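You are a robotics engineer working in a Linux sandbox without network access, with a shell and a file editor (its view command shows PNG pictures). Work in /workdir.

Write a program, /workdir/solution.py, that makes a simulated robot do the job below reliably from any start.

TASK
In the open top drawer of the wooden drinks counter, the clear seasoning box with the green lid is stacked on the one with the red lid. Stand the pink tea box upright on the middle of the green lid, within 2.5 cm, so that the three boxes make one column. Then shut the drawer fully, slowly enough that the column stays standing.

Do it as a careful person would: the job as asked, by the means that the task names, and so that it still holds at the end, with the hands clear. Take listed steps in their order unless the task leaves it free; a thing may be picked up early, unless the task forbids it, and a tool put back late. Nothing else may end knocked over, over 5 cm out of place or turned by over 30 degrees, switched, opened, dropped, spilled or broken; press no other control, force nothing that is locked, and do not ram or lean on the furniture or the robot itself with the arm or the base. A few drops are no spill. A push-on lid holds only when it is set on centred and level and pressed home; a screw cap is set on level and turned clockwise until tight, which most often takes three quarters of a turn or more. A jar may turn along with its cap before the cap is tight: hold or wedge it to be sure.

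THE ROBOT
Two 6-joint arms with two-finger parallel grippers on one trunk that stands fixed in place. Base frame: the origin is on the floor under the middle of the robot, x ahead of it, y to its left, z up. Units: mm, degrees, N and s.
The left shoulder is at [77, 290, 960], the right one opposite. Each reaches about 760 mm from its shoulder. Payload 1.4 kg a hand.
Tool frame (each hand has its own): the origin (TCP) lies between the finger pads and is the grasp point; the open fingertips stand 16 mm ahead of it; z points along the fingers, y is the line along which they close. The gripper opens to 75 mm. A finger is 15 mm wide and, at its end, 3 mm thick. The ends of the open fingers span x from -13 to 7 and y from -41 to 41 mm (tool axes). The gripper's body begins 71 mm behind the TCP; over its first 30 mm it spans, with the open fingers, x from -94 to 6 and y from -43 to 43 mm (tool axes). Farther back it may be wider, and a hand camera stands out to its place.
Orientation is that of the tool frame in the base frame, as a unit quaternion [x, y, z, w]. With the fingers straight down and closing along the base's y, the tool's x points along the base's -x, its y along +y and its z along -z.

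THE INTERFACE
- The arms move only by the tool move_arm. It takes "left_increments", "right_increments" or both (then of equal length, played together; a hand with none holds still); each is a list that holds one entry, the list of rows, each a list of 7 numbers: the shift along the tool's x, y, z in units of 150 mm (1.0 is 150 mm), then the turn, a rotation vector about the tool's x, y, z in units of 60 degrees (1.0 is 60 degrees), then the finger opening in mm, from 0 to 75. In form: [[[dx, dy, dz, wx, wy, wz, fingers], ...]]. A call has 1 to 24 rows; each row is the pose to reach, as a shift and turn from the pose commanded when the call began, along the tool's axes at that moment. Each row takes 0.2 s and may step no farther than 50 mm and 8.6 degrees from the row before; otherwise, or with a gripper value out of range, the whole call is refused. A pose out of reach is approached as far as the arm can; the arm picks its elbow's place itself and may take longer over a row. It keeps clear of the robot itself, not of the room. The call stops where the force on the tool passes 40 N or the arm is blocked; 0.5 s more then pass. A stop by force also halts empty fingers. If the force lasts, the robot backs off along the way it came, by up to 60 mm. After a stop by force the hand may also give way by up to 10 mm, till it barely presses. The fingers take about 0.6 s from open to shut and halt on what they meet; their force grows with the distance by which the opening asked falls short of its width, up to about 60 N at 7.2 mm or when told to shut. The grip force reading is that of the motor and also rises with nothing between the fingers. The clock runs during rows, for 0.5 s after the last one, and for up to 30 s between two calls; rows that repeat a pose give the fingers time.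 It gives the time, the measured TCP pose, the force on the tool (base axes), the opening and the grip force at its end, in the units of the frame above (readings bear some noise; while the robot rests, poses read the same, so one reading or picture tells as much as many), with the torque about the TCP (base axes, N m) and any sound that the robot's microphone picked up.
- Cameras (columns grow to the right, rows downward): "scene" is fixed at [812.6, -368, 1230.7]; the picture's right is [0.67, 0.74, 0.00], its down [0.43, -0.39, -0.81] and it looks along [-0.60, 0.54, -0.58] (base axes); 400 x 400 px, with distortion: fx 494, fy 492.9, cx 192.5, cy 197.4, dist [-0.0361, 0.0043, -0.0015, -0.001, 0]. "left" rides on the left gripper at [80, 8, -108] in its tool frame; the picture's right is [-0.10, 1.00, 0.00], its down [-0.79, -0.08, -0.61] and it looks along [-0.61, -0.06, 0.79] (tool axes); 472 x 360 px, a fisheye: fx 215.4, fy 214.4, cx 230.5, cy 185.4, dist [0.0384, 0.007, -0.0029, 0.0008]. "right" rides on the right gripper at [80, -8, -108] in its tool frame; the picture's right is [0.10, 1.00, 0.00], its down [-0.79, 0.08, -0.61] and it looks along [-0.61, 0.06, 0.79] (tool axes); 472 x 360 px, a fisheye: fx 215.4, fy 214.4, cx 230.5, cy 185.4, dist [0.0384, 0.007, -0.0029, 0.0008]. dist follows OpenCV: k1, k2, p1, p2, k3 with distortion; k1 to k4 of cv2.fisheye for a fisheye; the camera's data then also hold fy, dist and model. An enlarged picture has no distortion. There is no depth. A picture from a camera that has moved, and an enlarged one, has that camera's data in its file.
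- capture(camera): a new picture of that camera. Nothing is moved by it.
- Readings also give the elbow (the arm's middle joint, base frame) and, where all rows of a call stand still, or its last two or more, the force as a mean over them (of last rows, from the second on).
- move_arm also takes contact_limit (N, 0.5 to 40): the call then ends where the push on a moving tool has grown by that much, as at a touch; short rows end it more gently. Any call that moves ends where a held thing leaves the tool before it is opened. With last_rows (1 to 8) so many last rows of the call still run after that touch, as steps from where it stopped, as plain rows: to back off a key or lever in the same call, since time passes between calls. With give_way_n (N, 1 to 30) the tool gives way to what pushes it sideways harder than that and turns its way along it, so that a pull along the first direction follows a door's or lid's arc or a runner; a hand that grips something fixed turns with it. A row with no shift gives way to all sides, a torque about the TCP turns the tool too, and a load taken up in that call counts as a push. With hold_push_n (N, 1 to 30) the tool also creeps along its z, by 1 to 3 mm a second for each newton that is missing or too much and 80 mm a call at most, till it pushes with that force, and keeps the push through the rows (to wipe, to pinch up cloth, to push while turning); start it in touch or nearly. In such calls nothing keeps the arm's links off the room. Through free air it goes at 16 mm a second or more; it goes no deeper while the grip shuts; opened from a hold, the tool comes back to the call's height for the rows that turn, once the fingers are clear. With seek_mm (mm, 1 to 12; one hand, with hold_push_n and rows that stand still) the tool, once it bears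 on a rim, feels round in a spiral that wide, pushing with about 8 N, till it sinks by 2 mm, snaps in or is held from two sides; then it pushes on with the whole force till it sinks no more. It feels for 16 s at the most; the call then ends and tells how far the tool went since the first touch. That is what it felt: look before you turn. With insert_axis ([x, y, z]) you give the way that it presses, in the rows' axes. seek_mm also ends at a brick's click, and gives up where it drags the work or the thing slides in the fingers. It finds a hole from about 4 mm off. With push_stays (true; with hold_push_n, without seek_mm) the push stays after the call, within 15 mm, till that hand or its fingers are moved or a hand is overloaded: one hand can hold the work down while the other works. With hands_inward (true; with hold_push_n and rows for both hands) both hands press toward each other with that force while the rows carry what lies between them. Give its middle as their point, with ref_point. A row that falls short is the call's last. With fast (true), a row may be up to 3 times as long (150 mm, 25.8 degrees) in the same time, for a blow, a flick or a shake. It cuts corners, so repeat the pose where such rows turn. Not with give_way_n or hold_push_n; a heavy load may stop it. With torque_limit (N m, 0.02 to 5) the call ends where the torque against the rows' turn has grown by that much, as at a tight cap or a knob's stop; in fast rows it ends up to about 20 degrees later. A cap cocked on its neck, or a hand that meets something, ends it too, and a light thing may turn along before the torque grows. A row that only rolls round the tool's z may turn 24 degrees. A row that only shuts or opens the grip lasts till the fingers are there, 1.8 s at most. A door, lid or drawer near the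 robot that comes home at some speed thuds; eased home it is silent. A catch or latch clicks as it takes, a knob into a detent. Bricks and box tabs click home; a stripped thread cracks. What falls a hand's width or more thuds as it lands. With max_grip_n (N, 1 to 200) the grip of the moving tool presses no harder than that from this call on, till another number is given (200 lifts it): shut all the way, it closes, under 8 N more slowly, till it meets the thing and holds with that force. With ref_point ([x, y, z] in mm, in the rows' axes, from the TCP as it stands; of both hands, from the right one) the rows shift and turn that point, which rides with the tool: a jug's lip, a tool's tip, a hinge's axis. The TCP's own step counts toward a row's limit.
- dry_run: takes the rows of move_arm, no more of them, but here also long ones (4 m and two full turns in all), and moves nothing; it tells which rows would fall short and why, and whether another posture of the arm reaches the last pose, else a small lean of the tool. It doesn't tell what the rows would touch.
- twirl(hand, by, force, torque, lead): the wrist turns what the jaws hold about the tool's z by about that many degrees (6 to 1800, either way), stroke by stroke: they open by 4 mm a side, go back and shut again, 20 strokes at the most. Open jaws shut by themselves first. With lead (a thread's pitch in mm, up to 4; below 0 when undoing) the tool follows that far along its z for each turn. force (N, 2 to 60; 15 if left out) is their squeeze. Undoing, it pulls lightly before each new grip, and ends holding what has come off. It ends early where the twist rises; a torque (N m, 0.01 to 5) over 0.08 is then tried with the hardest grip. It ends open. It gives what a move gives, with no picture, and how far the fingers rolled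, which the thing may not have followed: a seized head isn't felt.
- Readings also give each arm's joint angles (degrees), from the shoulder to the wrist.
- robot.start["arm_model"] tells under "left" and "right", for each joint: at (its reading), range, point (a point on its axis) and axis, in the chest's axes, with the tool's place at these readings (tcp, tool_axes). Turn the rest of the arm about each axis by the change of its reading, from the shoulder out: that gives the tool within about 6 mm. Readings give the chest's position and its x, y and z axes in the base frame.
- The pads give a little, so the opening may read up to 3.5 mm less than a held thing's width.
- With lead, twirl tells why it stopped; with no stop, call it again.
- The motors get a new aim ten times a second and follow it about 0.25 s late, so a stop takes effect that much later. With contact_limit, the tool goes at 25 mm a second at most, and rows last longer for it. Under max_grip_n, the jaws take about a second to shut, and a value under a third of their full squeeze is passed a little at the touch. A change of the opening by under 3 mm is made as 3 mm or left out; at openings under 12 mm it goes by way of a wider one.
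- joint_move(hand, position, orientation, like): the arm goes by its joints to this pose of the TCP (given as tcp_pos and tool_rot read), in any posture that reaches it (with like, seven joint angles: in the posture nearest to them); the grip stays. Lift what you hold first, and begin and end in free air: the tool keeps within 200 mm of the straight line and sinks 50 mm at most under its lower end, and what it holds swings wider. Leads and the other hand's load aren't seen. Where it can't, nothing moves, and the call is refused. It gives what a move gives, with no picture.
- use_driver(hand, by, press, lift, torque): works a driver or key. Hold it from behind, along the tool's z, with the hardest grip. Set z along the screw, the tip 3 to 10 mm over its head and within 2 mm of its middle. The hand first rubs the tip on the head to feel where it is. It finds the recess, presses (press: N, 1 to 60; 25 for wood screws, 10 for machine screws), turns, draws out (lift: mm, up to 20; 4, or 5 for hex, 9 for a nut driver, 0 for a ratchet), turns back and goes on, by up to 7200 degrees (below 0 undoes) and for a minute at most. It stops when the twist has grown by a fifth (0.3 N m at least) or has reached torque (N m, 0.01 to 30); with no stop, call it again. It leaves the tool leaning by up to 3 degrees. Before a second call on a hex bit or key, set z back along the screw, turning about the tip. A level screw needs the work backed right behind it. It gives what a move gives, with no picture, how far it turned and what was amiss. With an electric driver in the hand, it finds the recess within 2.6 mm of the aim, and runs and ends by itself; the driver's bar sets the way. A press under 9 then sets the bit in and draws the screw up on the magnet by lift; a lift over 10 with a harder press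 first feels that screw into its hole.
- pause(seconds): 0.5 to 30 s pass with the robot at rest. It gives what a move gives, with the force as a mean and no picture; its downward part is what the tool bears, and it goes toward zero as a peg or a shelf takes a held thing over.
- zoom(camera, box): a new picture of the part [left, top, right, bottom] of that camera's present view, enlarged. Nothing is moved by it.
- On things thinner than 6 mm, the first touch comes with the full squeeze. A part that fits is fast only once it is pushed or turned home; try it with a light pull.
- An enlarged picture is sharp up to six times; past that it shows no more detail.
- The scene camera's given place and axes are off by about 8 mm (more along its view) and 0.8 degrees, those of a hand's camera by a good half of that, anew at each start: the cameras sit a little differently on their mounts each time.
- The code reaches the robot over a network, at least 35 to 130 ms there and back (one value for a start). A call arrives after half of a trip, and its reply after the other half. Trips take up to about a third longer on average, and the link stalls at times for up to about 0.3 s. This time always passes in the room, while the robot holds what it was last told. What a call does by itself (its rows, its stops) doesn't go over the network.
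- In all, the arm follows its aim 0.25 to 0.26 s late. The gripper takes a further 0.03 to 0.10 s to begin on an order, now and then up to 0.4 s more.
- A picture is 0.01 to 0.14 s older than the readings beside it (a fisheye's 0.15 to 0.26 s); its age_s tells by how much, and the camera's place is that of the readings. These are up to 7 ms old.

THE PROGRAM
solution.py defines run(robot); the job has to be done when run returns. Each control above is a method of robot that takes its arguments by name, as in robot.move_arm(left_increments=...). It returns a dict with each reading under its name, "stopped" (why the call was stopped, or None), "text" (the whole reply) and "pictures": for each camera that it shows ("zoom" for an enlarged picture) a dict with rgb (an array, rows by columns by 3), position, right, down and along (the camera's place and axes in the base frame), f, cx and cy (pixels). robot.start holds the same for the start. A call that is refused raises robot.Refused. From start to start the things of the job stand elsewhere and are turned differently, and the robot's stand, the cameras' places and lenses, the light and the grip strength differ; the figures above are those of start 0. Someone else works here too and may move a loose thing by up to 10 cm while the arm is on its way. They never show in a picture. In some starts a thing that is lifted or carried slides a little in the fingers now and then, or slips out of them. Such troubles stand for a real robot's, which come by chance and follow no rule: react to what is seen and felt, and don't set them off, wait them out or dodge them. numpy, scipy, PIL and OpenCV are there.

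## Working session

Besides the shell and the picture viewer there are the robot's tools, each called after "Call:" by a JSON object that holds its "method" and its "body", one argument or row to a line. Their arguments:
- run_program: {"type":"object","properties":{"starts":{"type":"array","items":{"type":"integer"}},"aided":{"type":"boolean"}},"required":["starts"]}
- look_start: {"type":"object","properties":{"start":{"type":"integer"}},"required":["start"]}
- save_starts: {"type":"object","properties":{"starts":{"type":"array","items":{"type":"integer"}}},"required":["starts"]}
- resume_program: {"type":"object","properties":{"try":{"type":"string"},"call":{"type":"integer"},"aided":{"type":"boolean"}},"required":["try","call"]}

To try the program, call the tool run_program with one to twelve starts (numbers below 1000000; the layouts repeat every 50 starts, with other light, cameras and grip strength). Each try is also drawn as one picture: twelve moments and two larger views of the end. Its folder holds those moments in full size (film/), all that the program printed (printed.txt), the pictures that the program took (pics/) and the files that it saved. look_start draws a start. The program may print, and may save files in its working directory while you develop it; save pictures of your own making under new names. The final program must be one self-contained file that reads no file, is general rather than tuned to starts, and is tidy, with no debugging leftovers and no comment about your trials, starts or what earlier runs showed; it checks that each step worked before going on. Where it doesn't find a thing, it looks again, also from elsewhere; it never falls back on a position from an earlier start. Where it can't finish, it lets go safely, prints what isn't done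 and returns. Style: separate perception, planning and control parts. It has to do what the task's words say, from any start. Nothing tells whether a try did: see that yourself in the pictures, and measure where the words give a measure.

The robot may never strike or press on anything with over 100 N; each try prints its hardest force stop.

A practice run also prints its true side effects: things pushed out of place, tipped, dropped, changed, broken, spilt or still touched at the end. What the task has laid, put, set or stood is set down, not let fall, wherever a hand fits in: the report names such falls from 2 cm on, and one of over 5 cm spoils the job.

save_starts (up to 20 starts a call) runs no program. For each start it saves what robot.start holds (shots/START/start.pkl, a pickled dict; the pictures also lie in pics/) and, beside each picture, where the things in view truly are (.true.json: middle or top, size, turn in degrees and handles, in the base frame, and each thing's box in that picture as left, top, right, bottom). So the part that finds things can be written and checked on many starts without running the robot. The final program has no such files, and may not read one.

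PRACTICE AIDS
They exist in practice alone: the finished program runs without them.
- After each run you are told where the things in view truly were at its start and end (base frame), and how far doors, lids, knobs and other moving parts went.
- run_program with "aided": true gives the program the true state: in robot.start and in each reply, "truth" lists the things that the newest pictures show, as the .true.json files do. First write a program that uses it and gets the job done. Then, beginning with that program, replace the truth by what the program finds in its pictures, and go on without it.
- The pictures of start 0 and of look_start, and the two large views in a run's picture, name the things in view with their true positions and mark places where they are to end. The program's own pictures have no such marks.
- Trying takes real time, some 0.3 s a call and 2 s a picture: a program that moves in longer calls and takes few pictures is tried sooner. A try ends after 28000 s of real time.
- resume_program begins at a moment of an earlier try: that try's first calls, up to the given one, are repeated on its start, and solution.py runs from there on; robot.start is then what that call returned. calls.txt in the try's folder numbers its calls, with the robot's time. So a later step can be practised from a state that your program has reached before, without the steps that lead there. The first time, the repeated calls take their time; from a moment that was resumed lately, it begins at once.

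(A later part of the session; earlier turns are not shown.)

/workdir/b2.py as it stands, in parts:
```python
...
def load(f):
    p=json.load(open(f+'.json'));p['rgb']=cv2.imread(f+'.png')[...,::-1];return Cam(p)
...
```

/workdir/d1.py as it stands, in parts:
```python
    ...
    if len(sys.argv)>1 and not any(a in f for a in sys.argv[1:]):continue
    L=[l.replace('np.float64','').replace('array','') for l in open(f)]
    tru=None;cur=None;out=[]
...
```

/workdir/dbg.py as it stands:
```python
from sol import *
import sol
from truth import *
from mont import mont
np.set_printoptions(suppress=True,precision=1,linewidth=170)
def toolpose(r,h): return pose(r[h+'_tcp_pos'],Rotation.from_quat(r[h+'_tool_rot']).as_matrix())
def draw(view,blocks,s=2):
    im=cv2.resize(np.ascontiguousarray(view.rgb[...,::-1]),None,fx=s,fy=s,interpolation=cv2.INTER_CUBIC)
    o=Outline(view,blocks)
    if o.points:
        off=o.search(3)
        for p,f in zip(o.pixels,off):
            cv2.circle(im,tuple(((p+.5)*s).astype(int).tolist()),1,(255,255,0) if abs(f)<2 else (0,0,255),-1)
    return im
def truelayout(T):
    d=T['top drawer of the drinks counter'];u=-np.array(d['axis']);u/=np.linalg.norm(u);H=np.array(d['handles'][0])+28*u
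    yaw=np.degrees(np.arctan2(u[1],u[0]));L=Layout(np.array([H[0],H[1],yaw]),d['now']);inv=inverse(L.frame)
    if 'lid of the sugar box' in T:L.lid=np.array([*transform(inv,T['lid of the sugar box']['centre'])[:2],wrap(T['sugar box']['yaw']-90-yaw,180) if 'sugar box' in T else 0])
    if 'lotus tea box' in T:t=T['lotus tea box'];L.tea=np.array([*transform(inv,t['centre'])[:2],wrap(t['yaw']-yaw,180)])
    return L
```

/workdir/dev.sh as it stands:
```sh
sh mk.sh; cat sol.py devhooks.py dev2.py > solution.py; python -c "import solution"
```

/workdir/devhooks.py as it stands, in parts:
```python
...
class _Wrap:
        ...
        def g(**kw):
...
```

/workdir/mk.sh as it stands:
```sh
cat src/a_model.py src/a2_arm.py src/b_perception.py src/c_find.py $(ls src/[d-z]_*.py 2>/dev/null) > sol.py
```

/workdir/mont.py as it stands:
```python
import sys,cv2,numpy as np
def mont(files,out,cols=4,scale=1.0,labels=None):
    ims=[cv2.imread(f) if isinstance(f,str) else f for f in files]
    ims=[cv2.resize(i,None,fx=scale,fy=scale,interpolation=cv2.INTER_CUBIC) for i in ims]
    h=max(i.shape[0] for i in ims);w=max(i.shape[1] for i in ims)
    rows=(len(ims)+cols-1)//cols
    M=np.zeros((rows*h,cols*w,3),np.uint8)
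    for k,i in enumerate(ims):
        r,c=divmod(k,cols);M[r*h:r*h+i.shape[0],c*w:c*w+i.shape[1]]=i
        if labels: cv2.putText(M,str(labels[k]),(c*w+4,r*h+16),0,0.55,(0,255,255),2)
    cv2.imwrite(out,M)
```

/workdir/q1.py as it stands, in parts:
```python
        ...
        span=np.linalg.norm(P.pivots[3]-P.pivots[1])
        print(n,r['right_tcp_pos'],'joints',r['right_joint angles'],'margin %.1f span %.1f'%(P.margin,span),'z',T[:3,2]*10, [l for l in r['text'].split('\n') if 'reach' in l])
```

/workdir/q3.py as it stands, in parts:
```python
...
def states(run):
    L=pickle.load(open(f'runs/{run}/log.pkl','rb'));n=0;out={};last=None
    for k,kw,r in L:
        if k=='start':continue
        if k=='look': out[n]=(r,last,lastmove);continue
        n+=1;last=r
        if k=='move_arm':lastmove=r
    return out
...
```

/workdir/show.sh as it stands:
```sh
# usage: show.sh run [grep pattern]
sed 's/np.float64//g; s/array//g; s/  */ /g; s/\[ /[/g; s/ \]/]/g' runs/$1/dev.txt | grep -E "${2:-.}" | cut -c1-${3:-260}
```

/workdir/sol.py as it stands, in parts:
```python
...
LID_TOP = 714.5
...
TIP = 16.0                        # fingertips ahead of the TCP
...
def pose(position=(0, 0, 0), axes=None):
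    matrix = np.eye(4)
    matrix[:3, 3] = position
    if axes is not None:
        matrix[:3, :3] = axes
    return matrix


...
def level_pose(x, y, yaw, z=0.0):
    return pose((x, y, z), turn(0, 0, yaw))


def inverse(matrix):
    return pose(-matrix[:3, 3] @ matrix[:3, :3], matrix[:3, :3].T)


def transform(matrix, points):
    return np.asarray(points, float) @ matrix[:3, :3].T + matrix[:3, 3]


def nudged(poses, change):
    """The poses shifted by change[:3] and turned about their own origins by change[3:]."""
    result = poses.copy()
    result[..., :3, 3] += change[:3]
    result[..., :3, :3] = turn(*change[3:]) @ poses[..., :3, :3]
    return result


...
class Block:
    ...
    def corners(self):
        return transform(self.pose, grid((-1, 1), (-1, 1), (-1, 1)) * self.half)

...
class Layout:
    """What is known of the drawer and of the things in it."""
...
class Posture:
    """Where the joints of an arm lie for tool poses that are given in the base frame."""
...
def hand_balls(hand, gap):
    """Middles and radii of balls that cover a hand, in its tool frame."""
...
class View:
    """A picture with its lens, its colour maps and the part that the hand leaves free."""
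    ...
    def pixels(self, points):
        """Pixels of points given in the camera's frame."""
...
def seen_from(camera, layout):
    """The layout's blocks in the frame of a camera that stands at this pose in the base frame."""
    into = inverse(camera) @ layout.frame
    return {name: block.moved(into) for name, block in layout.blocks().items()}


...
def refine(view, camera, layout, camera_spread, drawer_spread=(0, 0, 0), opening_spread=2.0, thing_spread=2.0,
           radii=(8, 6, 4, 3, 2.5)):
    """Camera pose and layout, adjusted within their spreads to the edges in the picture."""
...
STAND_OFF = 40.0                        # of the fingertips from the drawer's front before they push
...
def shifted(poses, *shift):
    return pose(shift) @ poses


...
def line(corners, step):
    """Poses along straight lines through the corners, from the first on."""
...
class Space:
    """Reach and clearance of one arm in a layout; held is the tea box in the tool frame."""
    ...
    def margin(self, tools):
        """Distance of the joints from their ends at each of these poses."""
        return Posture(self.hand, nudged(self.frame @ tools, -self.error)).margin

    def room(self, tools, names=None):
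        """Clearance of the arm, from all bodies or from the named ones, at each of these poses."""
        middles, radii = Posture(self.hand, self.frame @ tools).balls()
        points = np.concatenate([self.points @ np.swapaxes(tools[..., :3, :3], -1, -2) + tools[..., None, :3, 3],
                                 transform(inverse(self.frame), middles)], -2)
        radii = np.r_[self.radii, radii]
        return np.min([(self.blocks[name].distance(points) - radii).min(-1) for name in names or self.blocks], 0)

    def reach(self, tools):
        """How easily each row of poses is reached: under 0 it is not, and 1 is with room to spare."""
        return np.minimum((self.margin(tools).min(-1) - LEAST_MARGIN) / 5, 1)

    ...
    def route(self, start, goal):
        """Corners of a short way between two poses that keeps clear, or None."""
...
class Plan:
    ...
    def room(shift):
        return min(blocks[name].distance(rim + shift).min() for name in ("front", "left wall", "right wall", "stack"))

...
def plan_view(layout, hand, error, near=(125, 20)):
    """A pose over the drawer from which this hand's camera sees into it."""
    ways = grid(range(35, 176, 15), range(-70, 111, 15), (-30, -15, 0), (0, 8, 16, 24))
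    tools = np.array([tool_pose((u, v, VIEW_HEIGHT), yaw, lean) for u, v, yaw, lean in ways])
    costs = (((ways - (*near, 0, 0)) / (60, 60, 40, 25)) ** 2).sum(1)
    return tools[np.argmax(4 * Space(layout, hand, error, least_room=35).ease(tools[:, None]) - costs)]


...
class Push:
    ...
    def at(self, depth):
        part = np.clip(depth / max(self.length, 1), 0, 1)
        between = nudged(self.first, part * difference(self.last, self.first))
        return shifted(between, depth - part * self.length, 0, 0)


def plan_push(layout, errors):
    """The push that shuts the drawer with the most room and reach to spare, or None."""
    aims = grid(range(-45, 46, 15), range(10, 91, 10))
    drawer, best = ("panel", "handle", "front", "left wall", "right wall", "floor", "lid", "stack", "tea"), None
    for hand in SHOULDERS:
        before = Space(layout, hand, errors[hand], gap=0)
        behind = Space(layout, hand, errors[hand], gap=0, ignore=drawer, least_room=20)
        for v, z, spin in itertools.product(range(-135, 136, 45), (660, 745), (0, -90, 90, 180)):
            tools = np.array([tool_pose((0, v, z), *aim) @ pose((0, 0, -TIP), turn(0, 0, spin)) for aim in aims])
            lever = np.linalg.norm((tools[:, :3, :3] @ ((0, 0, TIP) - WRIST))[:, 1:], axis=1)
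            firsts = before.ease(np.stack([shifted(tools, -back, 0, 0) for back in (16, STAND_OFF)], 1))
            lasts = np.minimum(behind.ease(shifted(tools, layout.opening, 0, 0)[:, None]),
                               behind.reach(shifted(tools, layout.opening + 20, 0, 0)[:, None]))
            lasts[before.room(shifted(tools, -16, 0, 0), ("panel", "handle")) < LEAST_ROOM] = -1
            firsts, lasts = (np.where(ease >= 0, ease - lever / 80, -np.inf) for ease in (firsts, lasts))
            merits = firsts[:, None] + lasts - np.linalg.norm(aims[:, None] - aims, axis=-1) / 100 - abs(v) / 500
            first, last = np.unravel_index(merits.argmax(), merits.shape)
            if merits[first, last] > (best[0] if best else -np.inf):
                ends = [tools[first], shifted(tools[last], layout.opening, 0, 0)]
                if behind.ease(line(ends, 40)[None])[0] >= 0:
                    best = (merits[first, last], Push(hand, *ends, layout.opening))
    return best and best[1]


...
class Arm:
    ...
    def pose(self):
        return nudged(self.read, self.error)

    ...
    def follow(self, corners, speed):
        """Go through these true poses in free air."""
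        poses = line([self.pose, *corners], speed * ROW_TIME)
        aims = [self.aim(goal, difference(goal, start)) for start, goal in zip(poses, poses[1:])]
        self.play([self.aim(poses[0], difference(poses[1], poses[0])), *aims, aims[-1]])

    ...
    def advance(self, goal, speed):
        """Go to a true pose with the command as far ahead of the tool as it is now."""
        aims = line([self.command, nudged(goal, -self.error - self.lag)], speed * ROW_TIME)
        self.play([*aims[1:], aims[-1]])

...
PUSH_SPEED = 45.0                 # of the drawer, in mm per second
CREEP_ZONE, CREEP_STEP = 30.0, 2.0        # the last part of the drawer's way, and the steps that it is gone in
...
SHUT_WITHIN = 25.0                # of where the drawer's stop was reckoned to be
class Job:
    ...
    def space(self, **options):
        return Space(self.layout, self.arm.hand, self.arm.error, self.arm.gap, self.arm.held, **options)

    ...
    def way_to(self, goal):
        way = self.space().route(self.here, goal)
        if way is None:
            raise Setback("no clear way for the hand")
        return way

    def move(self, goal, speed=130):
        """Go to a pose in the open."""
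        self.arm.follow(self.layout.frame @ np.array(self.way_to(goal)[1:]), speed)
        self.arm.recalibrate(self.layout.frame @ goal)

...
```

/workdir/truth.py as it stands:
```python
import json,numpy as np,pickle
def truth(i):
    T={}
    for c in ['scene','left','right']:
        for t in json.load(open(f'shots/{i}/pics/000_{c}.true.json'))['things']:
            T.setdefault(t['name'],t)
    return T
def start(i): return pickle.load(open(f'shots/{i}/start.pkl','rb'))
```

```bash
cd /workdir; ls runs/021_start29/film; sed -n '/^ *7[5-9]\b/,/^ *81\b/p' runs/021_start29/calls.txt | cut -c1-150 | head; cat > d3.py <<'E'
from q3 import *
import sys
run='021_start29'
L=pickle.load(open(f'runs/{run}/log.pkl','rb'));calls=[x for x in L if x[0] not in('start','look')]
S=states(run);st=S[75][0]
lay=Layout(**st['layout']);lay=replace(lay,tea=np.array([139.3,-78.7,0]),tea_foot=LID_TOP);err=np.array([6.4,-15.5,-4.1,-5.7,0.7,1.5])
sp=Space(lay,'right',err,0.)
for n in range(76,84):
    k,kw,r=calls[n-1];t=inverse(lay.frame)@nudged(toolpose(r,'right'),err)
    rooms={k:round(sp.room(t[None],[k])[0]) for k in sp.blocks}
    print(n,t[:3,3],'z',t[:3,2]*10,'x',t[:3,0]*10,'J',r['right_joint angles'] if 'right_joint angles' in r else [v for a,v in r.items() if 'joint' in a and 'right' in a],'T',r['right_ft_torque'],{k:v for k,v in rooms.items() if v<30},'m',sp.margin(t[None]))
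here=inverse(lay.frame)@nudged(toolpose(calls[75][2],'right'),err)
p=plan_push(lay,{'right':err,'left':np.zeros(6)});g=p.at(-STAND_OFF);w=sp.route(here,g);print(g.round(1))
for x in line(w,30):print(x[:3,3],x[:3,2]*10,round(sp.room(x[None])[0]),min(sp.blocks,key=lambda k:sp.room(x[None],[k])[0]),sp.margin(x[None]))
E
python d3.py
```

```text
00_0s.png
01_11s.png
02_31s.png
03_50s.png
04_63s.png
05_79s.png
06_101s.png
07_115s.png
08_132s.png
09_156s.png
10_184s.png
11_200s.png
75 138.8 s capture
76 147.5 s move_arm
77 153.7 s move_arm
78 155.6 s move_arm
79 158.1 s move_arm
80 160.4 s move_arm
81 163.9 s move_arm
76 [115.1  17.9 890. ] z [ 1.4 -0.2 -9.9] x [-9.9 -0.1 -1.4] J [36.6, 51.5, 0.0, 49.2, 66.9, 86.0, -7.3] T [0.04, 0.0, 0.02] {} m [12.2]
77 [-37.9 -94.6 810.6] z [ 8.7  2.1 -4.4] x [-3.   9.4 -1.4] J [-8.3, 38.3, 0.0, 136.1, -40.5, 30.6, 44.0] T [0.02, 0.0, -0.05] {'panel': 25} m [28.6]
78 [-48.5 -93.3 801.2] z [ 9.4  2.8 -1.9] x [-2.9  9.6 -0.4] J [-11.8, 58.9, 0.0, 134.9, -85.7, 18.2, 72.9] T [0.17, -0.32, 0.28] {} m [1.9]
79 [-51.6 -86.9 810.2] z [ 9.2  3.5 -1.5] x [-3.5  9.4  0.1] J [-11.8, 60.1, 0.0, 133.5, -89.9, 13.6, 78.7] T [0.01, -0.09, 0.08] {} m [-2.]
80 [ -95.6 -141.8  740.6] z [ 9.2 -1.  -3.7] x [1.1 9.9 0. ] J [-21.4, 62.4, 0.0, 140.1, -78.9, 33.8, 65.6] T [0.07, 0.06, 0.03] {} m [9.]
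81 [ -95.6 -141.8  740.5] z [ 9.2 -1.  -3.7] x [1.1 9.9 0. ] J [-21.4, 62.4, 0.0, 140.1, -78.9, 33.8, 65.6] T [0.07, -0.01, 0.06] {} m [9.]
82 [ -51.5 -150.7  743. ] z [ 9.2 -1.1 -3.7] x [ 1.1  9.9 -0.2] J [-14.4, 62.9, 0.0, 134.8, -80.2, 40.1, 71.3] T [-0.04, -0.08, -0.1] {} m [7.8]
83 [ -39.  -140.4  746.8] z [ 9.3 -0.3 -3.5] x [ 0.4 10.   0.1] J [-12.4, 62.8, 0.0, 132.6, -77.9, 37.4, 71.8] T [-0.11, -0.07, -0.1] {'panel': 23} m [10.]
[[  -0.     0.3    0.9  -55. ]
 [   1.     0.     0.  -135. ]
 [  -0.     0.9   -0.3  750.5]
 [   0.     0.     0.     1. ]]
[115.1  17.9 890. ] [ 1.4 -0.2 -9.9] 90 crockery [12.2]
[108.   12.4 886. ] [ 1.7  0.1 -9.8] 97 tea [18.6]
[100.9   7.  882. ] [ 2.   0.4 -9.8] 91 tea [25.]
[ 93.9   1.5 878.1] [ 2.4  0.7 -9.7] 85 tea [31.4]
[ 86.8  -3.9 874.1] [ 2.7  0.9 -9.6] 79 tea [37.8]
[ 79.2  -9.4 870.6] [ 3.   1.1 -9.5] 73 tea [44.3]
[ 71.6 -14.9 867.1] [ 3.4  1.3 -9.3] 68 tea [49.2]
[ 64.1 -20.3 863.6] [ 3.7  1.5 -9.2] 64 tea [53.2]
[ 56.5 -25.8 860.1] [ 4.1  1.7 -9. ] 60 tea [57.1]
[ 49.4 -31.3 856.2] [ 4.4  1.8 -8.8] 56 tea [61.1]
[ 42.3 -36.7 852.2] [ 4.8  2.  -8.6] 53 panel [60.5]
[ 34.7 -42.2 849.7] [ 5.1  2.1 -8.3] 47 panel [58.1]
[ 27.2 -47.6 847.2] [ 5.4  2.1 -8.1] 42 panel [55.7]
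[ 20.1 -53.1 843.2] [ 5.8  2.2 -7.9] 37 panel [53.4]
[ 13.  -58.6 839.2] [ 6.1  2.2 -7.6] 32 panel [51.1]
[  5.4 -64.  835.8] [ 6.4  2.2 -7.3] 29 panel [48.8]
[ -2.1 -69.5 832.3] [ 6.8  2.2 -7. ] 26 panel [46.5]
[ -9.7 -74.9 829.8] [ 7.1  2.1 -6.8] 24 panel [44.3]
[-17.3 -80.4 827.3] [ 7.4  2.  -6.5] 24 panel [42.2]
[-23.4 -85.9 822.3] [ 7.6  1.9 -6.2] 23 panel [40.2]
[-29.4 -91.3 817.3] [ 7.9  1.8 -5.8] 22 panel [38.3]
[-34.  -96.8 809.9] [ 8.2  1.6 -5.5] 22 panel [36.6]
[ -38.6 -102.2  802.4] [ 8.4  1.5 -5.2] 23 panel [35.1]
[ -40.7 -107.7  793.4] [ 8.6  1.3 -4.9] 23 panel [34.]
[ -42.7 -113.2  784.4] [ 8.8  1.1 -4.6] 26 panel [33.1]
[ -46.3 -118.6  775.9] [ 9.   0.8 -4.3] 29 panel [32.]
[ -49.9 -124.1  767.4] [ 9.1  0.6 -4. ] 33 panel [24.5]
[ -52.5 -129.5  759. ] [ 9.3  0.3 -3.7] 36 panel [17.2]
[ -55.  -135.   750.5] [ 9.4  0.  -3.4] 39 panel [10.1]
```

View /workdir/runs/021_start29/film/09_156s.png

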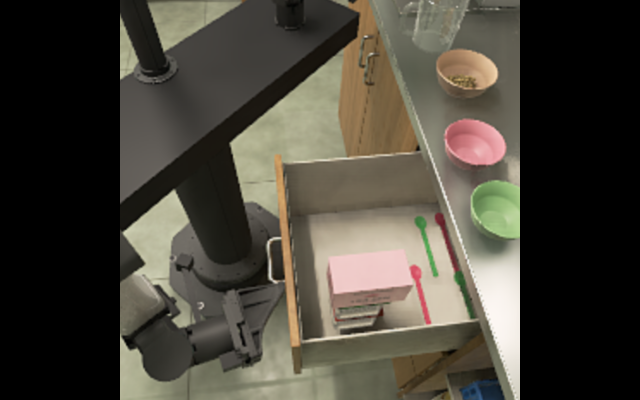

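```bash
cd /workdir; cat > d4.py <<'E'
from q3 import *
import glob
def selfd(hand,tool):
    p=Posture(hand,tool);el,kn,wr=p.pivots[2:5];cam=transform(tool,(84,8 if hand=='left' else -8,-113))
    def seg(a,b):
        t=np.clip((cam-a)@(b-a)/((b-a)@(b-a)),0,1);return np.linalg.norm(cam-a-t*(b-a))
    ax=p.axes;f=(el-kn)/np.linalg.norm(el-kn);l=(wr-kn)/np.linalg.norm(wr-kn)
    return seg(el,kn),seg(kn,wr),np.array([(cam-kn)@l,(cam-kn)@ax[3],(cam-kn)@ax[4]])
rows=[]
for f in sorted(glob.glob('runs/*/log.pkl')):
    run=f.split('/')[1]
    if run<'013':continue
    L=pickle.load(open(f,'rb'));calls=[x for x in L if x[0] not in('start','look')]
    best=None
    for n,(k,kw,r) in enumerate(calls,1):
        if k!='move_arm':continue
        h='left' if 'left_increments' in kw else 'right'
        a,b,c=selfd(h,toolpose(r,h));J=r[h+'_joint angles']
        row=(min(a,b),run,n,h,round(a),round(b),c,J[4:],np.round(r[h+'_wrist_force']))
        if run=='021_start29' and 76<n<84:print(*row[1:])
        if best is None or row[0]<best[0]:best=row
    rows.append(best)
for r in sorted(rows,key=lambda r:r[0])[:10]:print(*r[1:])
E
python d4.py
```

```text
021_start29 77 right 135 132 [ 29.6  88.1 -97.7] [-40.5, 30.6, 44.0] [-4.  3.  9.]
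021_start29 78 right 102 102 [-23.6  88.  -44.8] [-85.7, 18.2, 72.9] [-7.  8. 19.]
021_start29 79 right 94 94 [-33.9  81.  -32.7] [-89.9, 13.6, 78.7] [-1.  0.  4.]
021_start29 80 right 123 123 [  9.3 107.1 -60.2] [-78.9, 33.8, 65.6] [ 1. -1.  3.]
021_start29 81 right 123 123 [  9.4 107.2 -60. ] [-78.9, 33.8, 65.6] [ 0. -0.  0.]
021_start29 82 right 128 127 [ 17.6 117.2 -48.6] [-80.2, 40.1, 71.3] [-1.  1.  1.]
021_start29 83 right 125 124 [ 11.9 114.7 -47.6] [-77.9, 37.4, 71.8] [-5. -5.  3.]
015_start26 106 left 93 95 [-31.9  89.7   4.1] [-66.7, 162.3, -88.3] [-1.  0.  1.]
021_start29 79 right 94 94 [-33.9  81.  -32.7] [-89.9, 13.6, 78.7] [-1.  0.  4.]
015_start18 201 left 95 96 [-30.5  90.3 -14.3] [-53.3, 161.9, -80.3] [ 0. -0. -1.]
015_start15 79 left 101 103 [-21.1  99.9  16.3] [-77.8, 156.3, -93.7] [ 2. -2. -2.]
017_start20 65 left 101 101 [-23.8  97.3 -15.6] [-69.9, 157.9, -79.3] [-11.  -6.   3.]
016_start10 62 left 102 102 [-22.6  98.6 -15.3] [-49.7, 157.0, -79.6] [ -7. -10.   1.]
018_start11 265 left 102 103 [-22.   99.9  -8.5] [-50.7, 156.4, -82.7] [-6. -8.  0.]
017_start11 59 left 102 103 [-22.1  99.7 -10.4] [-49.1, 156.5, -81.8] [-7. -8.  2.]
019_start11 146 left 102 103 [-21.6 100.1 -11.5] [-49.1, 156.2, -81.3] [-7. -7.  1.]
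016_start6 48 left 106 106 [-17.   86.6 -59.2] [-25.4, 161.5, -58.7] [-8. -2. -3.]
```

```bash
cd /workdir; sh show.sh 021_start29 "^push" | awk '{printf "%s(%s) ", $2,$4}' | tr -d '['; echo; cat > d5.py <<'E'
from q3 import *
run='021_start29'
L=pickle.load(open(f'runs/{run}/log.pkl','rb'));calls=[x for x in L if x[0] not in('start','look')]
S=states(run);st=S[75][0];lay=Layout(**st['layout']);err=np.array([6.4,-15.5,-4.1,-5.7,0.7,1.5])
v=View(L[0][2]['pictures']['scene'])
cam,l2,fit=refine(View([c for c in calls if c[0]=='capture'][0][2]['pictures']['scene']),v.pose,lay,(8,1),thing_spread=0,opening_spread=0,radii=(14,10,8,6,4,3))
im=cv2.imread(f'runs/{run}/film/09_156s.png')[:,120:520];s=4
im=cv2.resize(im,None,fx=s,fy=s,interpolation=cv2.INTER_CUBIC)
t=nudged(toolpose(calls[77][2],'right'),err)
pts,_=hand_balls('right',0.)
for p in v.pixels(transform(inverse(cam)@t,pts)):cv2.circle(im,tuple(((p+.5)*s).astype(int).tolist()),2,(0,255,255),-1)
for p in v.pixels(seen_from(cam,lay)['panel'].corners()):cv2.circle(im,tuple(((p+.5)*s).astype(int).tolist()),4,(0,0,255),-1)
cv2.imwrite('m.png',im[900:1560,100:900])
print([round(c[2]['t'],1) for c in calls[75:80]])
for n,(s_,_,_) in S.items():
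    pass
E
python d5.py; sh show.sh 021_start29 LOOK 75 | cut -c1-100 | awk 'NR%3==0'
```

```text
9.5(-11.8) 47.8(-11.6) 89.0(-11.8) 128.5(-12.3) 169.0(-11.8) 209.5(-13.7) 251.4(-13.7) 269.2(-14.2) 271.6(-14.2) 273.6(-14.2) 275.0(-14.4) 277.2(-16.3) 277.2(-22.3) 277.2(-22.8) 
[147.5, 153.7, 155.6, 158.1, 160.4]
LOOK #9 ok d11 err [5.7 -13.9 -4.3 -5.8 0.5 1.7] at [115.7 22.3 892.1] lid 
LOOK #15 ok d4 err [8.4 -16.4 -16. -5.7 0.9 0.1] at [223.4 111.3 692.9] lid
LOOK #35 ok d17 err [7.2 -15.7 -4.3 -5.8 0.7 1.4] at [109.5 23.1 894.8] lid
LOOK #41 ok d4 err [7.6 -19.6 -10.5 -5.8 0.2 0.2] at [192.9 84.3 681.2] lid
LOOK #53 ok d11 err [7.8 -19.3 -8.5 -5.8 -0. 0.8] at [169.8 83.2 707.] lid 
LOOK #62 FAIL d7 err [7.7 -19.7 -8.8 -5.9 -0. 0.5] at [175.8 88.6 654.9] li
LOOK #75 ok d12 err [6.4 -15.5 -4.1 -5.7 0.7 1.5] at [114.9 18.6 890.] lid 
```

View /workdir/m.png

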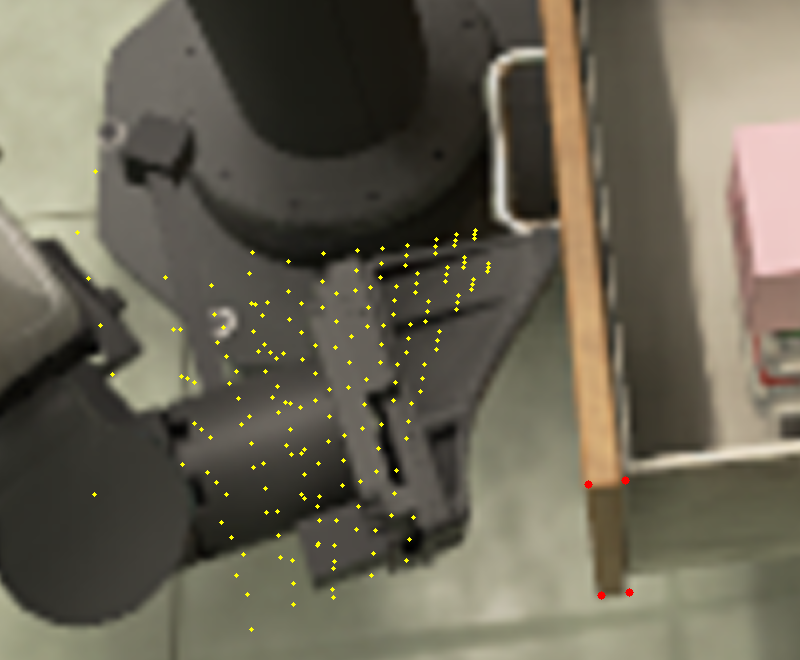

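```bash
cd /workdir; cat > d6.py <<'E'
from q3 import *
import glob,re
def jac(hand,tool):
    p=Posture(hand,tool);pv,ax=np.array(p.pivots),np.array(p.axes)
    return np.c_[np.radians(np.cross(ax,p.tcp-pv)),ax].T,p
D=[]
for f in sorted(glob.glob('runs/*/log.pkl')):
    run=f.split('/')[1]
    if run<'016':continue
    L=pickle.load(open(f,'rb'));calls=[x for x in L if x[0] not in('start','look')]
    txt=open(f.replace('log.pkl','dev.txt')).read().replace('np.float64','')
    if 'plan_push' not in txt:continue
    S=states(run);looks={'left':[],'right':[]}
    for m in re.finditer(r'LOOK #(\d+) ok d\d+ err \[([^\]]*)\].*',txt):
        n=int(m[1]);st,cap,mv=S[n];h=st['hand']
        read=View(cap['pictures'][h]).pose@inverse(st['given'])
        looks[h].append((read,np.array(m[2].split(),float),st['held'] is not None,'pa' in m[0].split('TRUE')[1]))
    tr=None
    for k,kw,r in L:
        t=r.get('truth') if k!='look' else None
        if t and tr is None:
            for x in (t['things'] if isinstance(t,dict) else t):
                if x['name']=='top drawer of the drinks counter':tr=x
    u=-np.array(tr['axis']);u/=np.linalg.norm(u);H=np.array(tr['handles'][0])+27.4*u
    tf=level_pose(H[0],H[1],np.degrees(np.arctan2(u[1],u[0])))
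    pushes=[(kw,r) for k,kw,r in calls if k=='move_arm' and any(a.endswith('increments') and b[0][-1][-1]==0 for a,b in kw.items())]
    h='left' if 'left_increments' in pushes[-1][0] else 'right'
    deep=max((toolpose(r,h) for kw,r in pushes[-40:]),key=lambda t:transform(inverse(tf)@t,(0,0,TIP))[0]*(t[2,3]<800)*(t[2,2]>-.7))
    D.append((run,h,looks[h],deep,tf))
pickle.dump(D,open('d6.pkl','wb'))
E
python d6.py; cat > d7.py <<'E'
from dbg import *
import pickle
D=pickle.load(open('d6.pkl','rb'))
def jac(hand,tool):
    p=Posture(hand,tool);pv,ax=np.array(p.pivots),np.array(p.axes)
    return np.c_[np.radians(np.cross(ax,p.tcp-pv)),ax].T
def depth(t,tf):return max(transform(inverse(tf)@t,[(7,0,TIP),(-8,0,TIP)])[:,0])-300
R=[]
for run,h,looks,deep,tf in D:
    if not looks:continue
    W=1/np.array([2,2,2,.4,.4,.4]);prior=np.array([1,1,1,2.5,2.5,2.5])
    def fit(ls):
        A=np.vstack([jac(h,l[0])*W[:,None] for l in ls]+[np.diag(1/prior)]);b=np.r_[np.concatenate([l[1]*W for l in ls]),np.zeros(6)]
        return np.linalg.lstsq(A,b,rcond=None)[0]
    d1,da=fit(looks[-1:]),fit([l for l in looks if not l[2]])
    res=np.array([l[1]-jac(h,l[0])@da for l in looks if not l[2]])
    r=[depth(deep,tf),depth(nudged(deep,looks[-1][1]),tf),depth(nudged(deep,jac(h,deep)@d1),tf),depth(nudged(deep,jac(h,deep)@da),tf)]
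    R.append(r);print(run[:3],run[9:],h[0],np.round(r),'d',da,'rms',np.sqrt((res**2).mean(0)))
R=np.array(R);print(R.mean(0),R.std(0),abs(R).max(0))
E
python d7.py | sed 's/  */ /g; s/\[ /[/g; s/ \]/]/g; s/\. / /g; s/\.\]/]/g'
```

```text
016 10 l [21 22 15 9] d [-1.3 -1 1.2 -2.6 2.8 -0.3] rms [1.1 1.4 1.7 0.8 0.2 0.2]
016 18 r [2 -3 1 -2] d [0.1 -0.9 2.1 -0.7 -0.2 2] rms [1.2 2.3 1.1 0.2 0.3 0.2]
016 26 r [1 7 2 6] d [0.1 1.9 -3.3 1.7 -0.6 1.5] rms [1.8 2.1 1.1 0.3 0.5 0.7]
016 4 r [4 1 7 -1] d [2 -3.3 6.2 -4.9 -2.6 -3.3] rms [3.1 2 1.8 0.4 0.5 0.4]
016 6 l [0 11 10 10] d [1 2.3 -4 1.7 -0.2 -1.2] rms [3.9 1.9 1.5 0.2 0.6 0.2]
016 7 r [-4 -15 -9 -9] d [-1.4 0.5 0.5 1.9 1.6 -2.9] rms [0.5 0.8 0.2 0.1 0.1 0.1]
017 11 l [20 14 7 7] d [-1.5 -0.4 0.2 -2.8 1.6 0.1] rms [2.1 0.6 0.8 0.1 0.4 0]
017 14 r [-3 10 -10 -2] d [-2.4 4.8 -8.5 4.8 0.5 -4.4] rms [4 3.7 2.2 0.6 0.9 0.2]
017 16 r [-6 -4 -3 2] d [0.7 2.7 -4.4 3.7 -0.9 2] rms [1.8 2.5 1.6 0.4 0.4 0.2]
017 19 r [-3 -3 -6 -5] d [-0.8 0.9 -1.2 1.1 -1 -0.3] rms [1.1 2.4 0.6 0.3 0.1 0.2]
017 20 l [-1 12 8 8] d [1.1 1.6 -1.6 3.1 1.8 0.8] rms [5.7 2 1.7 0.5 1 0.2]
017 8 r [-4 -10 -9 -9] d [-0.9 0.5 0.5 1 -2.3 0.2] rms [0 0.5 0.3 0 0 0]
017 9 r [-9 -4 -9 -6] d [-0.2 1.9 -3.3 2.2 -2.9 -4.6] rms [1.9 2.3 0.8 0.4 0.5 0.3]
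018 11 l [20 13 6 4] d [-1.7 -1.1 1.5 -3.4 1.9 -0.1] rms [1 0.7 1.3 0.4 0.2 0.1]
018 17 r [6 7 7 -3] d [-0.1 -2.6 5.6 -4.3 1 0.8] rms [1.8 1.2 1.8 0.3 0.2 0.3]
018 25 l [1 11 4 9] d [-0.1 1.6 -2.8 1.4 1.1 2.9] rms [3.9 1.6 1.4 0.3 0.5 0.3]
019 11 l [20 14 6 5] d [-1.6 -1 1.2 -3.2 2.1 0.2] rms [1.1 1.3 0.6 0.6 0.4 0.2]
019 21 r [17 15 19 10] d [0.6 -4.3 9 -7.4 0.8 2.6] rms [4 2.4 2.5 0.7 0.6 0.2]
020 17 r [7 7 7 2] d [-0.1 -1.5 3 -2.4 0.9 1] rms [3.5 1.9 0.6 0.3 0.3 0.5]
020 21 r [17 15 19 13] d [0.5 -3.2 6.5 -5.7 0.5 2.7] rms [4.3 3.3 1 0.6 0.7 0.2]
020 23 r [22 20 21 16] d [-0.3 -3.1 6.2 -5.2 2.1 3.7] rms [4 3 1.2 0.6 0.7 0.4]
020 25 l [1 11 4 8] d [-0.1 1.5 -2.8 1.4 1.1 3] rms [3.8 1.4 2 0.3 0.5 0.4]
020 27 r [-1 -3 -4 -4] d [-1 0.3 0.1 -0.1 -0.7 -3.1] rms [1.1 0.7 0.6 0 0.2 0.4]
020 28 r [-4 -26 -16 -18] d [-1.3 -0.3 1.6 3.5 0.2 -2.1] rms [1.4 1.7 0.6 0.2 0.2 0.4]
021 0 r [4 -0 7 1] d [1.6 -2.5 5.2 -3.7 -1.6 1.8] rms [3.1 1.1 1.5 0.3 0.4 0.2]
021 12 r [1 13 2 10] d [-0 3.6 -5.9 2.5 -1.1 1.2] rms [2.6 3.9 1 0.6 0.5 0.3]
021 24 r [2 5 6 4] d [1.1 -0.2 0.8 -1 -1 -0.5] rms [0.7 1.8 0.8 0.3 0.2 0.2]
021 29 r [-14 -21 -17 -13] d [-0.7 2.7 -4.3 6 -3.1 -2.9] rms [2.7 2.8 1.6 0.4 0.8 0.3]
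[4.2 4.3 2.7 1.9] [9.9 11.7 9.7 8] [22.5 25.6 20.6 17.9]
```

```bash
cd /workdir; python - <<'E'
import glob
def sub(f,a,b,n=1):
    s=open(f).read();assert s.count(a)==n,(f,a,s.count(a));open(f,'w').write(s.replace(a,b))
P,=glob.glob('src/d_*');J,=glob.glob('src/f_*')
sub(P,'''    def route(self, start, goal):
        """Corners of a short way between two poses that keeps clear, or None."""''','''    def route(self, start, goal, berth=BERTH):
        """Corners of a short way between two poses that keeps clear, by this berth where it can; or None."""''')
sub(P,"(rooms + 0.1 * from_ends).min(-1), 25)","(rooms + 0.1 * from_ends).min(-1), berth)")
sub(P,"STAND_OFF = 40.0 ","STAND_OFF = 60.0 ")
sub(P,"GRASP_DEPTH = 26.0 ","BERTH = 25.0                            # that the arm gives to things on its way\nGRASP_DEPTH = 26.0 ")
sub(J,'''    def way_to(self, goal):
        way = self.space().route(self.here, goal)''','''    def way_to(self, goal, berth=BERTH):
        way = self.space().route(self.here, goal, berth)''')
sub(J,'''    def move(self, goal, speed=130):
        """Go to a pose in the open."""
        self.arm.follow(self.layout.frame @ np.array(self.way_to(goal)[1:]), speed)''','''    def move(self, goal, speed=130, berth=BERTH):
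        """Go to a pose in the open."""
        self.arm.follow(self.layout.frame @ np.array(self.way_to(goal, berth)[1:]), speed)''')
sub(J,"self.move(push.at(-STAND_OFF))","self.move(push.at(-STAND_OFF), berth=BERTH + PUSH_DOUBT)")
sub(J,"arm.advance(frame @ push.at(-15), PUSH_SPEED)","arm.advance(frame @ push.at(-20), PUSH_SPEED)")
sub(J,'''CREEP_ZONE, CREEP_STEP = 30.0, 2.0        # the last part of the drawer's way, and the steps that it is gone in
''','''PUSH_DOUBT = 35.0                 # how far the fingertips may be from where they are reckoned, once the hand is level
CREEP_STEP = 2.0                  # of the drawer, wherever its stop may be
''')
sub(J,'''SHUT_WITHIN = 25.0                # of where the drawer's stop was reckoned to be
''','')
sub(J,"step = min(push.length - CREEP_ZONE - self.tip_depth, 40)","step = min(push.length - PUSH_DOUBT - 5 - self.tip_depth, 40)")
sub(J,"push.length + 2 * SHUT_WITHIN","push.length + PUSH_DOUBT + 15")
sub(J,"self.layout.opening > SHUT_WITHIN","self.layout.opening > PUSH_DOUBT")
sub(J,"frame @ push.at(depth - 80)], 80)","frame @ push.at(depth - 90)], 80)")
E
sh dev.sh; cat > d8.py <<'E'
from dbg import *
SP={}
for i in range(30):
    L=truelayout(truth(i));SP.setdefault(tuple(L.drawer.round()),L)
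rng=np.random.default_rng(1)
for k,L in SP.items():
    L=replace(L,tea=np.r_[L.lid[:2],0],tea_foot=LID_TOP)
    for it in range(3):
        E={h:rng.normal(size=6)*(7,7,5,2.5,2.5,2.5) for h in ['left','right']}
        p=plan_push(L,E)
        if p is None:print(k,'NONE');continue
        sp=Space(L,p.hand,E[p.hand],0.);v=plan_view(L,p.hand,E[p.hand]);w=sp.route(v,p.at(-STAND_OFF),60)
        s='noroute'
        if w is not None:
            P=line(w,10);s='room %.0f pan %.0f beam %.0f margin %.0f'%(sp.room(P).min(),sp.room(P,['panel','tea','handle']).min(),sp.room(P,['beam','trunk']).min(),sp.margin(P).min())
        print([int(a) for a in k],p.hand[0],p.first[:3,2]*10,p.first[1:3,3].round(),p.last[:3,2]*10,s)
E
python d8.py | sed 's/  */ /g; s/\[ /[/g; s/ \]/]/g; s/\. / /g; s/\.\]/]/g'
```

```text
[381, -107, 45] r [9.4 0 -3.4] [-135 750] [9.7 -2.6 -0] room 55 pan 55 beam 96 margin 9
[381, -107, 45] r [9.4 0 -3.4] [-135 750] [9.5 -2.5 -1.7] room 55 pan 55 beam 103 margin 12
[381, -107, 45] r [9.4 0 -3.4] [-135 750] [9.7 -2.6 -0] room 55 pan 55 beam 98 margin 15
[381, -37, 45] r [8.7 0 -5] [-45 753] [9.5 -2.5 -1.7] room 40 pan 40 beam 58 margin 9
[381, -37, 45] r [8.7 0 -5] [-45 753] [9.5 -2.5 -1.7] room 40 pan 40 beam 58 margin 10
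[381, -37, 45] r [8.7 0 -5] [-90 753] [9.5 -2.5 -1.7] room 40 pan 40 beam 77 margin 9
[345, -1, 45] r [8.7 0 -5] [-90 753] [9.5 -2.5 -1.7] room 40 pan 40 beam 54 margin 11
[345, -1, 45] r [8.7 0 -5] [-135 753] [9.5 -2.5 -1.7] room 55 pan 55 beam 64 margin 11
[345, -1, 45] r [8.7 0 -5] [-90 753] [9.5 -2.5 -1.7] room 40 pan 40 beam 54 margin 9
[451, -107, 45] r [8.7 0 -5] [45 753] [9.7 -2.6 -0] room 40 pan 40 beam 65 margin 9
[451, -107, 45] r [8.7 0 -5] [45 753] [9.5 -2.5 -1.7] room 40 pan 40 beam 65 margin 11
[451, -107, 45] r [8.7 0 -5] [45 753] [9.5 -2.5 -1.7] room 40 pan 40 beam 65 margin 14
[345, -72, 45] r [8.7 0 -5] [-135 753] [9.7 -2.6 -0] room 55 pan 55 beam 80 margin 13
[345, -72, 45] r [8.7 0 -5] [-135 753] [9.7 -2.6 -0] room 55 pan 55 beam 84 margin 9
[345, -72, 45] r [8.7 0 -5] [-135 753] [9.7 -2.6 -0] room 55 pan 55 beam 80 margin 15
[393, -45, 0] r [7.7 0 -6.4] [-90 755] [9.7 2.6 -0] room 12 pan 18 beam 12 margin 11
[393, -45, 0] r [7.7 0 -6.4] [-90 755] [9.7 2.6 -0] room 12 pan 19 beam 12 margin 10
[393, -45, 0] r [7.7 0 -6.4] [-90 755] [9.7 2.6 -0] room 12 pan 19 beam 12 margin 10
[343, 5, 0] r [3.4 0 -9.4] [-90 760] [9.7 2.6 -0] room 16 pan 21 beam 16 margin 13
[343, 5, 0] l [5 0 -8.7] [135 759] [9.5 -2.5 -1.7] room 19 pan 25 beam 19 margin 11
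[343, 5, 0] r [5 0 -8.7] [-135 759] [9.5 2.5 -1.7] room 16 pan 22 beam 16 margin 12
[416, -72, 45] r [9.4 0 -3.4] [-45 750] [9.5 -2.5 -1.7] room 40 pan 40 beam 77 margin 9
[416, -72, 45] r [9.4 0 -3.4] [-45 750] [9.5 -2.5 -1.7] room 40 pan 40 beam 77 margin 10
[416, -72, 45] r [8.7 0 -5] [0 753] [9.5 -2.5 -1.7] room 40 pan 40 beam 61 margin 9
```

```bash
cd /workdir; python - <<'E'
import glob
def sub(f,a,b,n=1):
    s=open(f).read();assert s.count(a)==n,(f,a,s.count(a));open(f,'w').write(s.replace(a,b))
P,=glob.glob('src/d_*');J,=glob.glob('src/f_*')
sub(P,"STAND_OFF = 60.0                        # of the fingertips from the drawer's front before they push","STAND_OFF = 40.0                        # of the fingertips, at the least, from the drawer's front before they push")
s=open(P).read().rstrip('\n')+'''


def plan_stand_off(space, push):
    """The pose with the most room from which the hand can go straight into the push."""
    tools = np.array([push.at(-STAND_OFF - extra) for extra in (0, 10, 20, 30)])
    return tools[np.argmax(np.where(space.reach(tools[:, None]) > 0.5, space.room(tools), -np.inf))]
'''
open(P,'w').write(s)
sub(J,"self.move(push.at(-STAND_OFF), berth","self.move(plan_stand_off(self.space(), push), berth")
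sub('d8.py',"w=sp.route(v,p.at(-STAND_OFF),60)","g=plan_stand_off(sp,p);w=sp.route(v,g,60)")
sub('d8.py',"p.last[:3,2]*10,s)","round(g[0,3]-p.first[0,3]),s)")
sub('d8.py',"range(3)","range(2)")
E
sh dev.sh; python d8.py | sed 's/  */ /g; s/\[ /[/g; s/ \]/]/g; s/\. / /g; s/\.\]/]/g'
```

```text
[381, -107, 45] r [9.4 0 -3.4] [-135 750] -70 room 58 pan 58 beam 97 margin 9
[381, -107, 45] r [9.4 0 -3.4] [-135 750] -70 room 57 pan 57 beam 103 margin 12
[381, -37, 45] r [8.7 0 -5] [-45 753] -50 room 34 pan 34 beam 65 margin 7
[381, -37, 45] r [8.7 0 -5] [-45 753] -70 room 47 pan 47 beam 51 margin 7
[345, -1, 45] r [8.7 0 -5] [-90 753] -70 room 47 pan 47 beam 47 margin 8
[345, -1, 45] r [7.7 0 -6.4] [0 755] -40 room 31 pan 31 beam 33 margin 15
[451, -107, 45] r [8.7 0 -5] [45 753] -70 room 47 pan 47 beam 58 margin 12
[451, -107, 45] r [8.7 0 -5] [45 753] -70 room 47 pan 47 beam 58 margin 8
[345, -72, 45] r [9.4 0 -3.4] [-135 750] -70 room 57 pan 57 beam 72 margin 9
[345, -72, 45] r [9.4 0 -3.4] [-135 750] -70 room 57 pan 57 beam 72 margin 13
[393, -45, 0] r [7.7 0 -6.4] [-45 755] -40 room 14 pan 16 beam 14 margin 10
[393, -45, 0] r [7.7 0 -6.4] [-45 755] -40 room 14 pan 17 beam 14 margin 10
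[343, 5, 0] l [6.4 0 -7.7] [135 757] -40 room 15 pan 18 beam 15 margin 14
[343, 5, 0] l [6.4 0 -7.7] [135 757] -40 room 15 pan 18 beam 15 margin 12
[416, -72, 45] r [7.7 0 -6.4] [0 755] -70 room 48 pan 48 beam 78 margin 12
[416, -72, 45] r [8.7 0 -5] [0 753] -70 room 47 pan 47 beam 54 margin 9
```

```bash
cd /workdir; python - <<'E'
import glob
def sub(f,a,b,n=1):
    s=open(f).read();assert s.count(a)==n,(f,a,s.count(a));open(f,'w').write(s.replace(a,b))
P,=glob.glob('src/d_*')
sub(P,'''            merits = firsts[:, None] + lasts''','''            firsts += np.minimum(before.room(shifted(tools, -STAND_OFF, 0, 0)), 30) / 20
            merits = firsts[:, None] + lasts''')
sub('d8.py',"p.first[:3,2]*10,","p.first[:3,2]*10,p.first[:3,0]*10,p.last[:3,2]*10,")
E
sh dev.sh; python d8.py | sed 's/  */ /g; s/\[ /[/g; s/ \]/]/g; s/\. / /g; s/\.\]/]/g'; grep -h plan_push runs/02*/dev.txt | sed 's/np.float64//g; s/array//g; s/  */ /g' | cut -c15-130
```

```text
[381, -107, 45] r [9.4 0 -3.4] [-0 10 -0] [9.7 -2.6 -0] [-135 750] -70 room 58 pan 58 beam 97 margin 9
[381, -107, 45] r [9.4 0 -3.4] [-0 10 -0] [9.5 -2.5 -1.7] [-135 750] -70 room 57 pan 57 beam 103 margin 12
[381, -37, 45] r [8.7 0 -5] [-0 10 -0] [9.7 -2.6 -0] [-45 753] -50 room 34 pan 34 beam 65 margin 7
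[381, -37, 45] r [8.7 0 -5] [-0 10 -0] [9.5 -2.5 -1.7] [-45 753] -70 room 47 pan 47 beam 51 margin 7
[345, -1, 45] r [8.7 0 -5] [-0 10 -0] [9.5 -2.5 -1.7] [-90 753] -70 room 47 pan 47 beam 47 margin 8
[345, -1, 45] r [7.7 0 -6.4] [-0 10 -0] [9.7 -2.6 -0] [0 755] -40 room 31 pan 31 beam 33 margin 15
[451, -107, 45] r [8.7 0 -5] [-0 10 -0] [9.5 -2.5 -1.7] [45 753] -70 room 47 pan 47 beam 58 margin 12
[451, -107, 45] r [8.7 0 -5] [-0 10 -0] [9.5 -2.5 -1.7] [45 753] -70 room 47 pan 47 beam 58 margin 8
[345, -72, 45] r [9.4 0 -3.4] [-0 10 -0] [9.7 -2.6 -0] [-135 750] -70 room 57 pan 57 beam 72 margin 9
[345, -72, 45] r [9.4 0 -3.4] [-0 10 -0] [9.7 -2.6 -0] [-135 750] -70 room 57 pan 57 beam 72 margin 13
[393, -45, 0] r [7.7 0 -6.4] [-0 -10 -0] [9.7 2.6 -0] [-90 755] -40 room 25 pan 29 beam 25 margin 10
[393, -45, 0] r [7.7 0 -6.4] [-0 -10 -0] [9.7 2.6 -0] [-90 755] -40 room 25 pan 29 beam 25 margin 10
[343, 5, 0] l [5 0 -8.7] [-0 10 -0] [9.5 -2.5 -1.7] [135 759] -40 room 32 pan 33 beam 32 margin 14
[343, 5, 0] l [5 0 -8.7] [-0 10 -0] [9.5 -2.5 -1.7] [135 759] -40 room 32 pan 33 beam 32 margin 12
[416, -72, 45] r [7.7 0 -6.4] [-0 10 -0] [9.5 -2.5 -1.7] [0 755] -70 room 48 pan 48 beam 78 margin 12
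[416, -72, 45] r [8.7 0 -5] [-0 10 -0] [9.5 -2.5 -1.7] [0 753] -70 room 47 pan 47 beam 54 margin 9
 ('right', [(([ 7.7, 0. , -6.4]), ([-12.3, -45. , 755.3])), (([ 9.7, 2.6, -0. ]), ([282.3, -49.1, 745. ]))])
 ('right', [(([ 9.8, 0. , -1.7]), ([ -15.8, -135. , 747.8])), (([ 9.7, -2.6, -0. ]), ([ 285.5, -130.9, 745. ]))])
 ('right', [(([ 9.8, 0. , -1.7]), ([ -15.8, -135. , 747.8])), (([ 9.7, -2.6, -0. ]), ([ 285.6, -130.9, 745. ]))])
 ('left', [(([ 6.4, 0. , -7.7]), ([-10.3, 135. , 757.3])), (([ 9.5, -2.5, -1.7]), ([283.7, 139.1, 747.8]))])
 ('right', [(([ 8.7, 0. , -5. ]), ([-13.9, 0. , 753. ])), (([ 9.5, -2.5, -1.7]), ([285.8, 4.1, 747.8]))])
 ('right', [(([ 8.7, 0. , -5. ]), ([-13.9, -45. , 753. ])), (([ 9.1, -2.4, -3.4]), ([285.8, -41.1, 750.5]))])
 ('right', [(([ 9.4, 0. , -3.4]), ([-15. , -90. , 750.5])), (([ 9.7, -2.6, -0. ]), ([286.9, -85.9, 745. ]))])
 ('right', [(([ 8.7, 0. , -5. ]), ([-13.9, -90. , 753. ])), (([ 9.7, -2.6, -0. ]), ([285.8, -85.9, 745. ]))])
 ('right', [(([ 9.4, 0. , -3.4]), ([ -15. , -135. , 750.5])), (([ 9.7, -2.6, -0. ]), ([ 283.6, -130.9, 745. ]))])
 ('right', [(([ 9.4, 0. , -3.4]), ([ -15. , -135. , 750.5])), (([ 9.5, -2.5, -1.7]), ([ 283.9, -130.9, 747.8]))])
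 ('right', [(([ 9.4, 0. , -3.4]), ([ -15. , -135. , 750.5])), (([ 9.5, -2.5, -1.7]), ([ 283.9, -130.9, 747.8]))])
```

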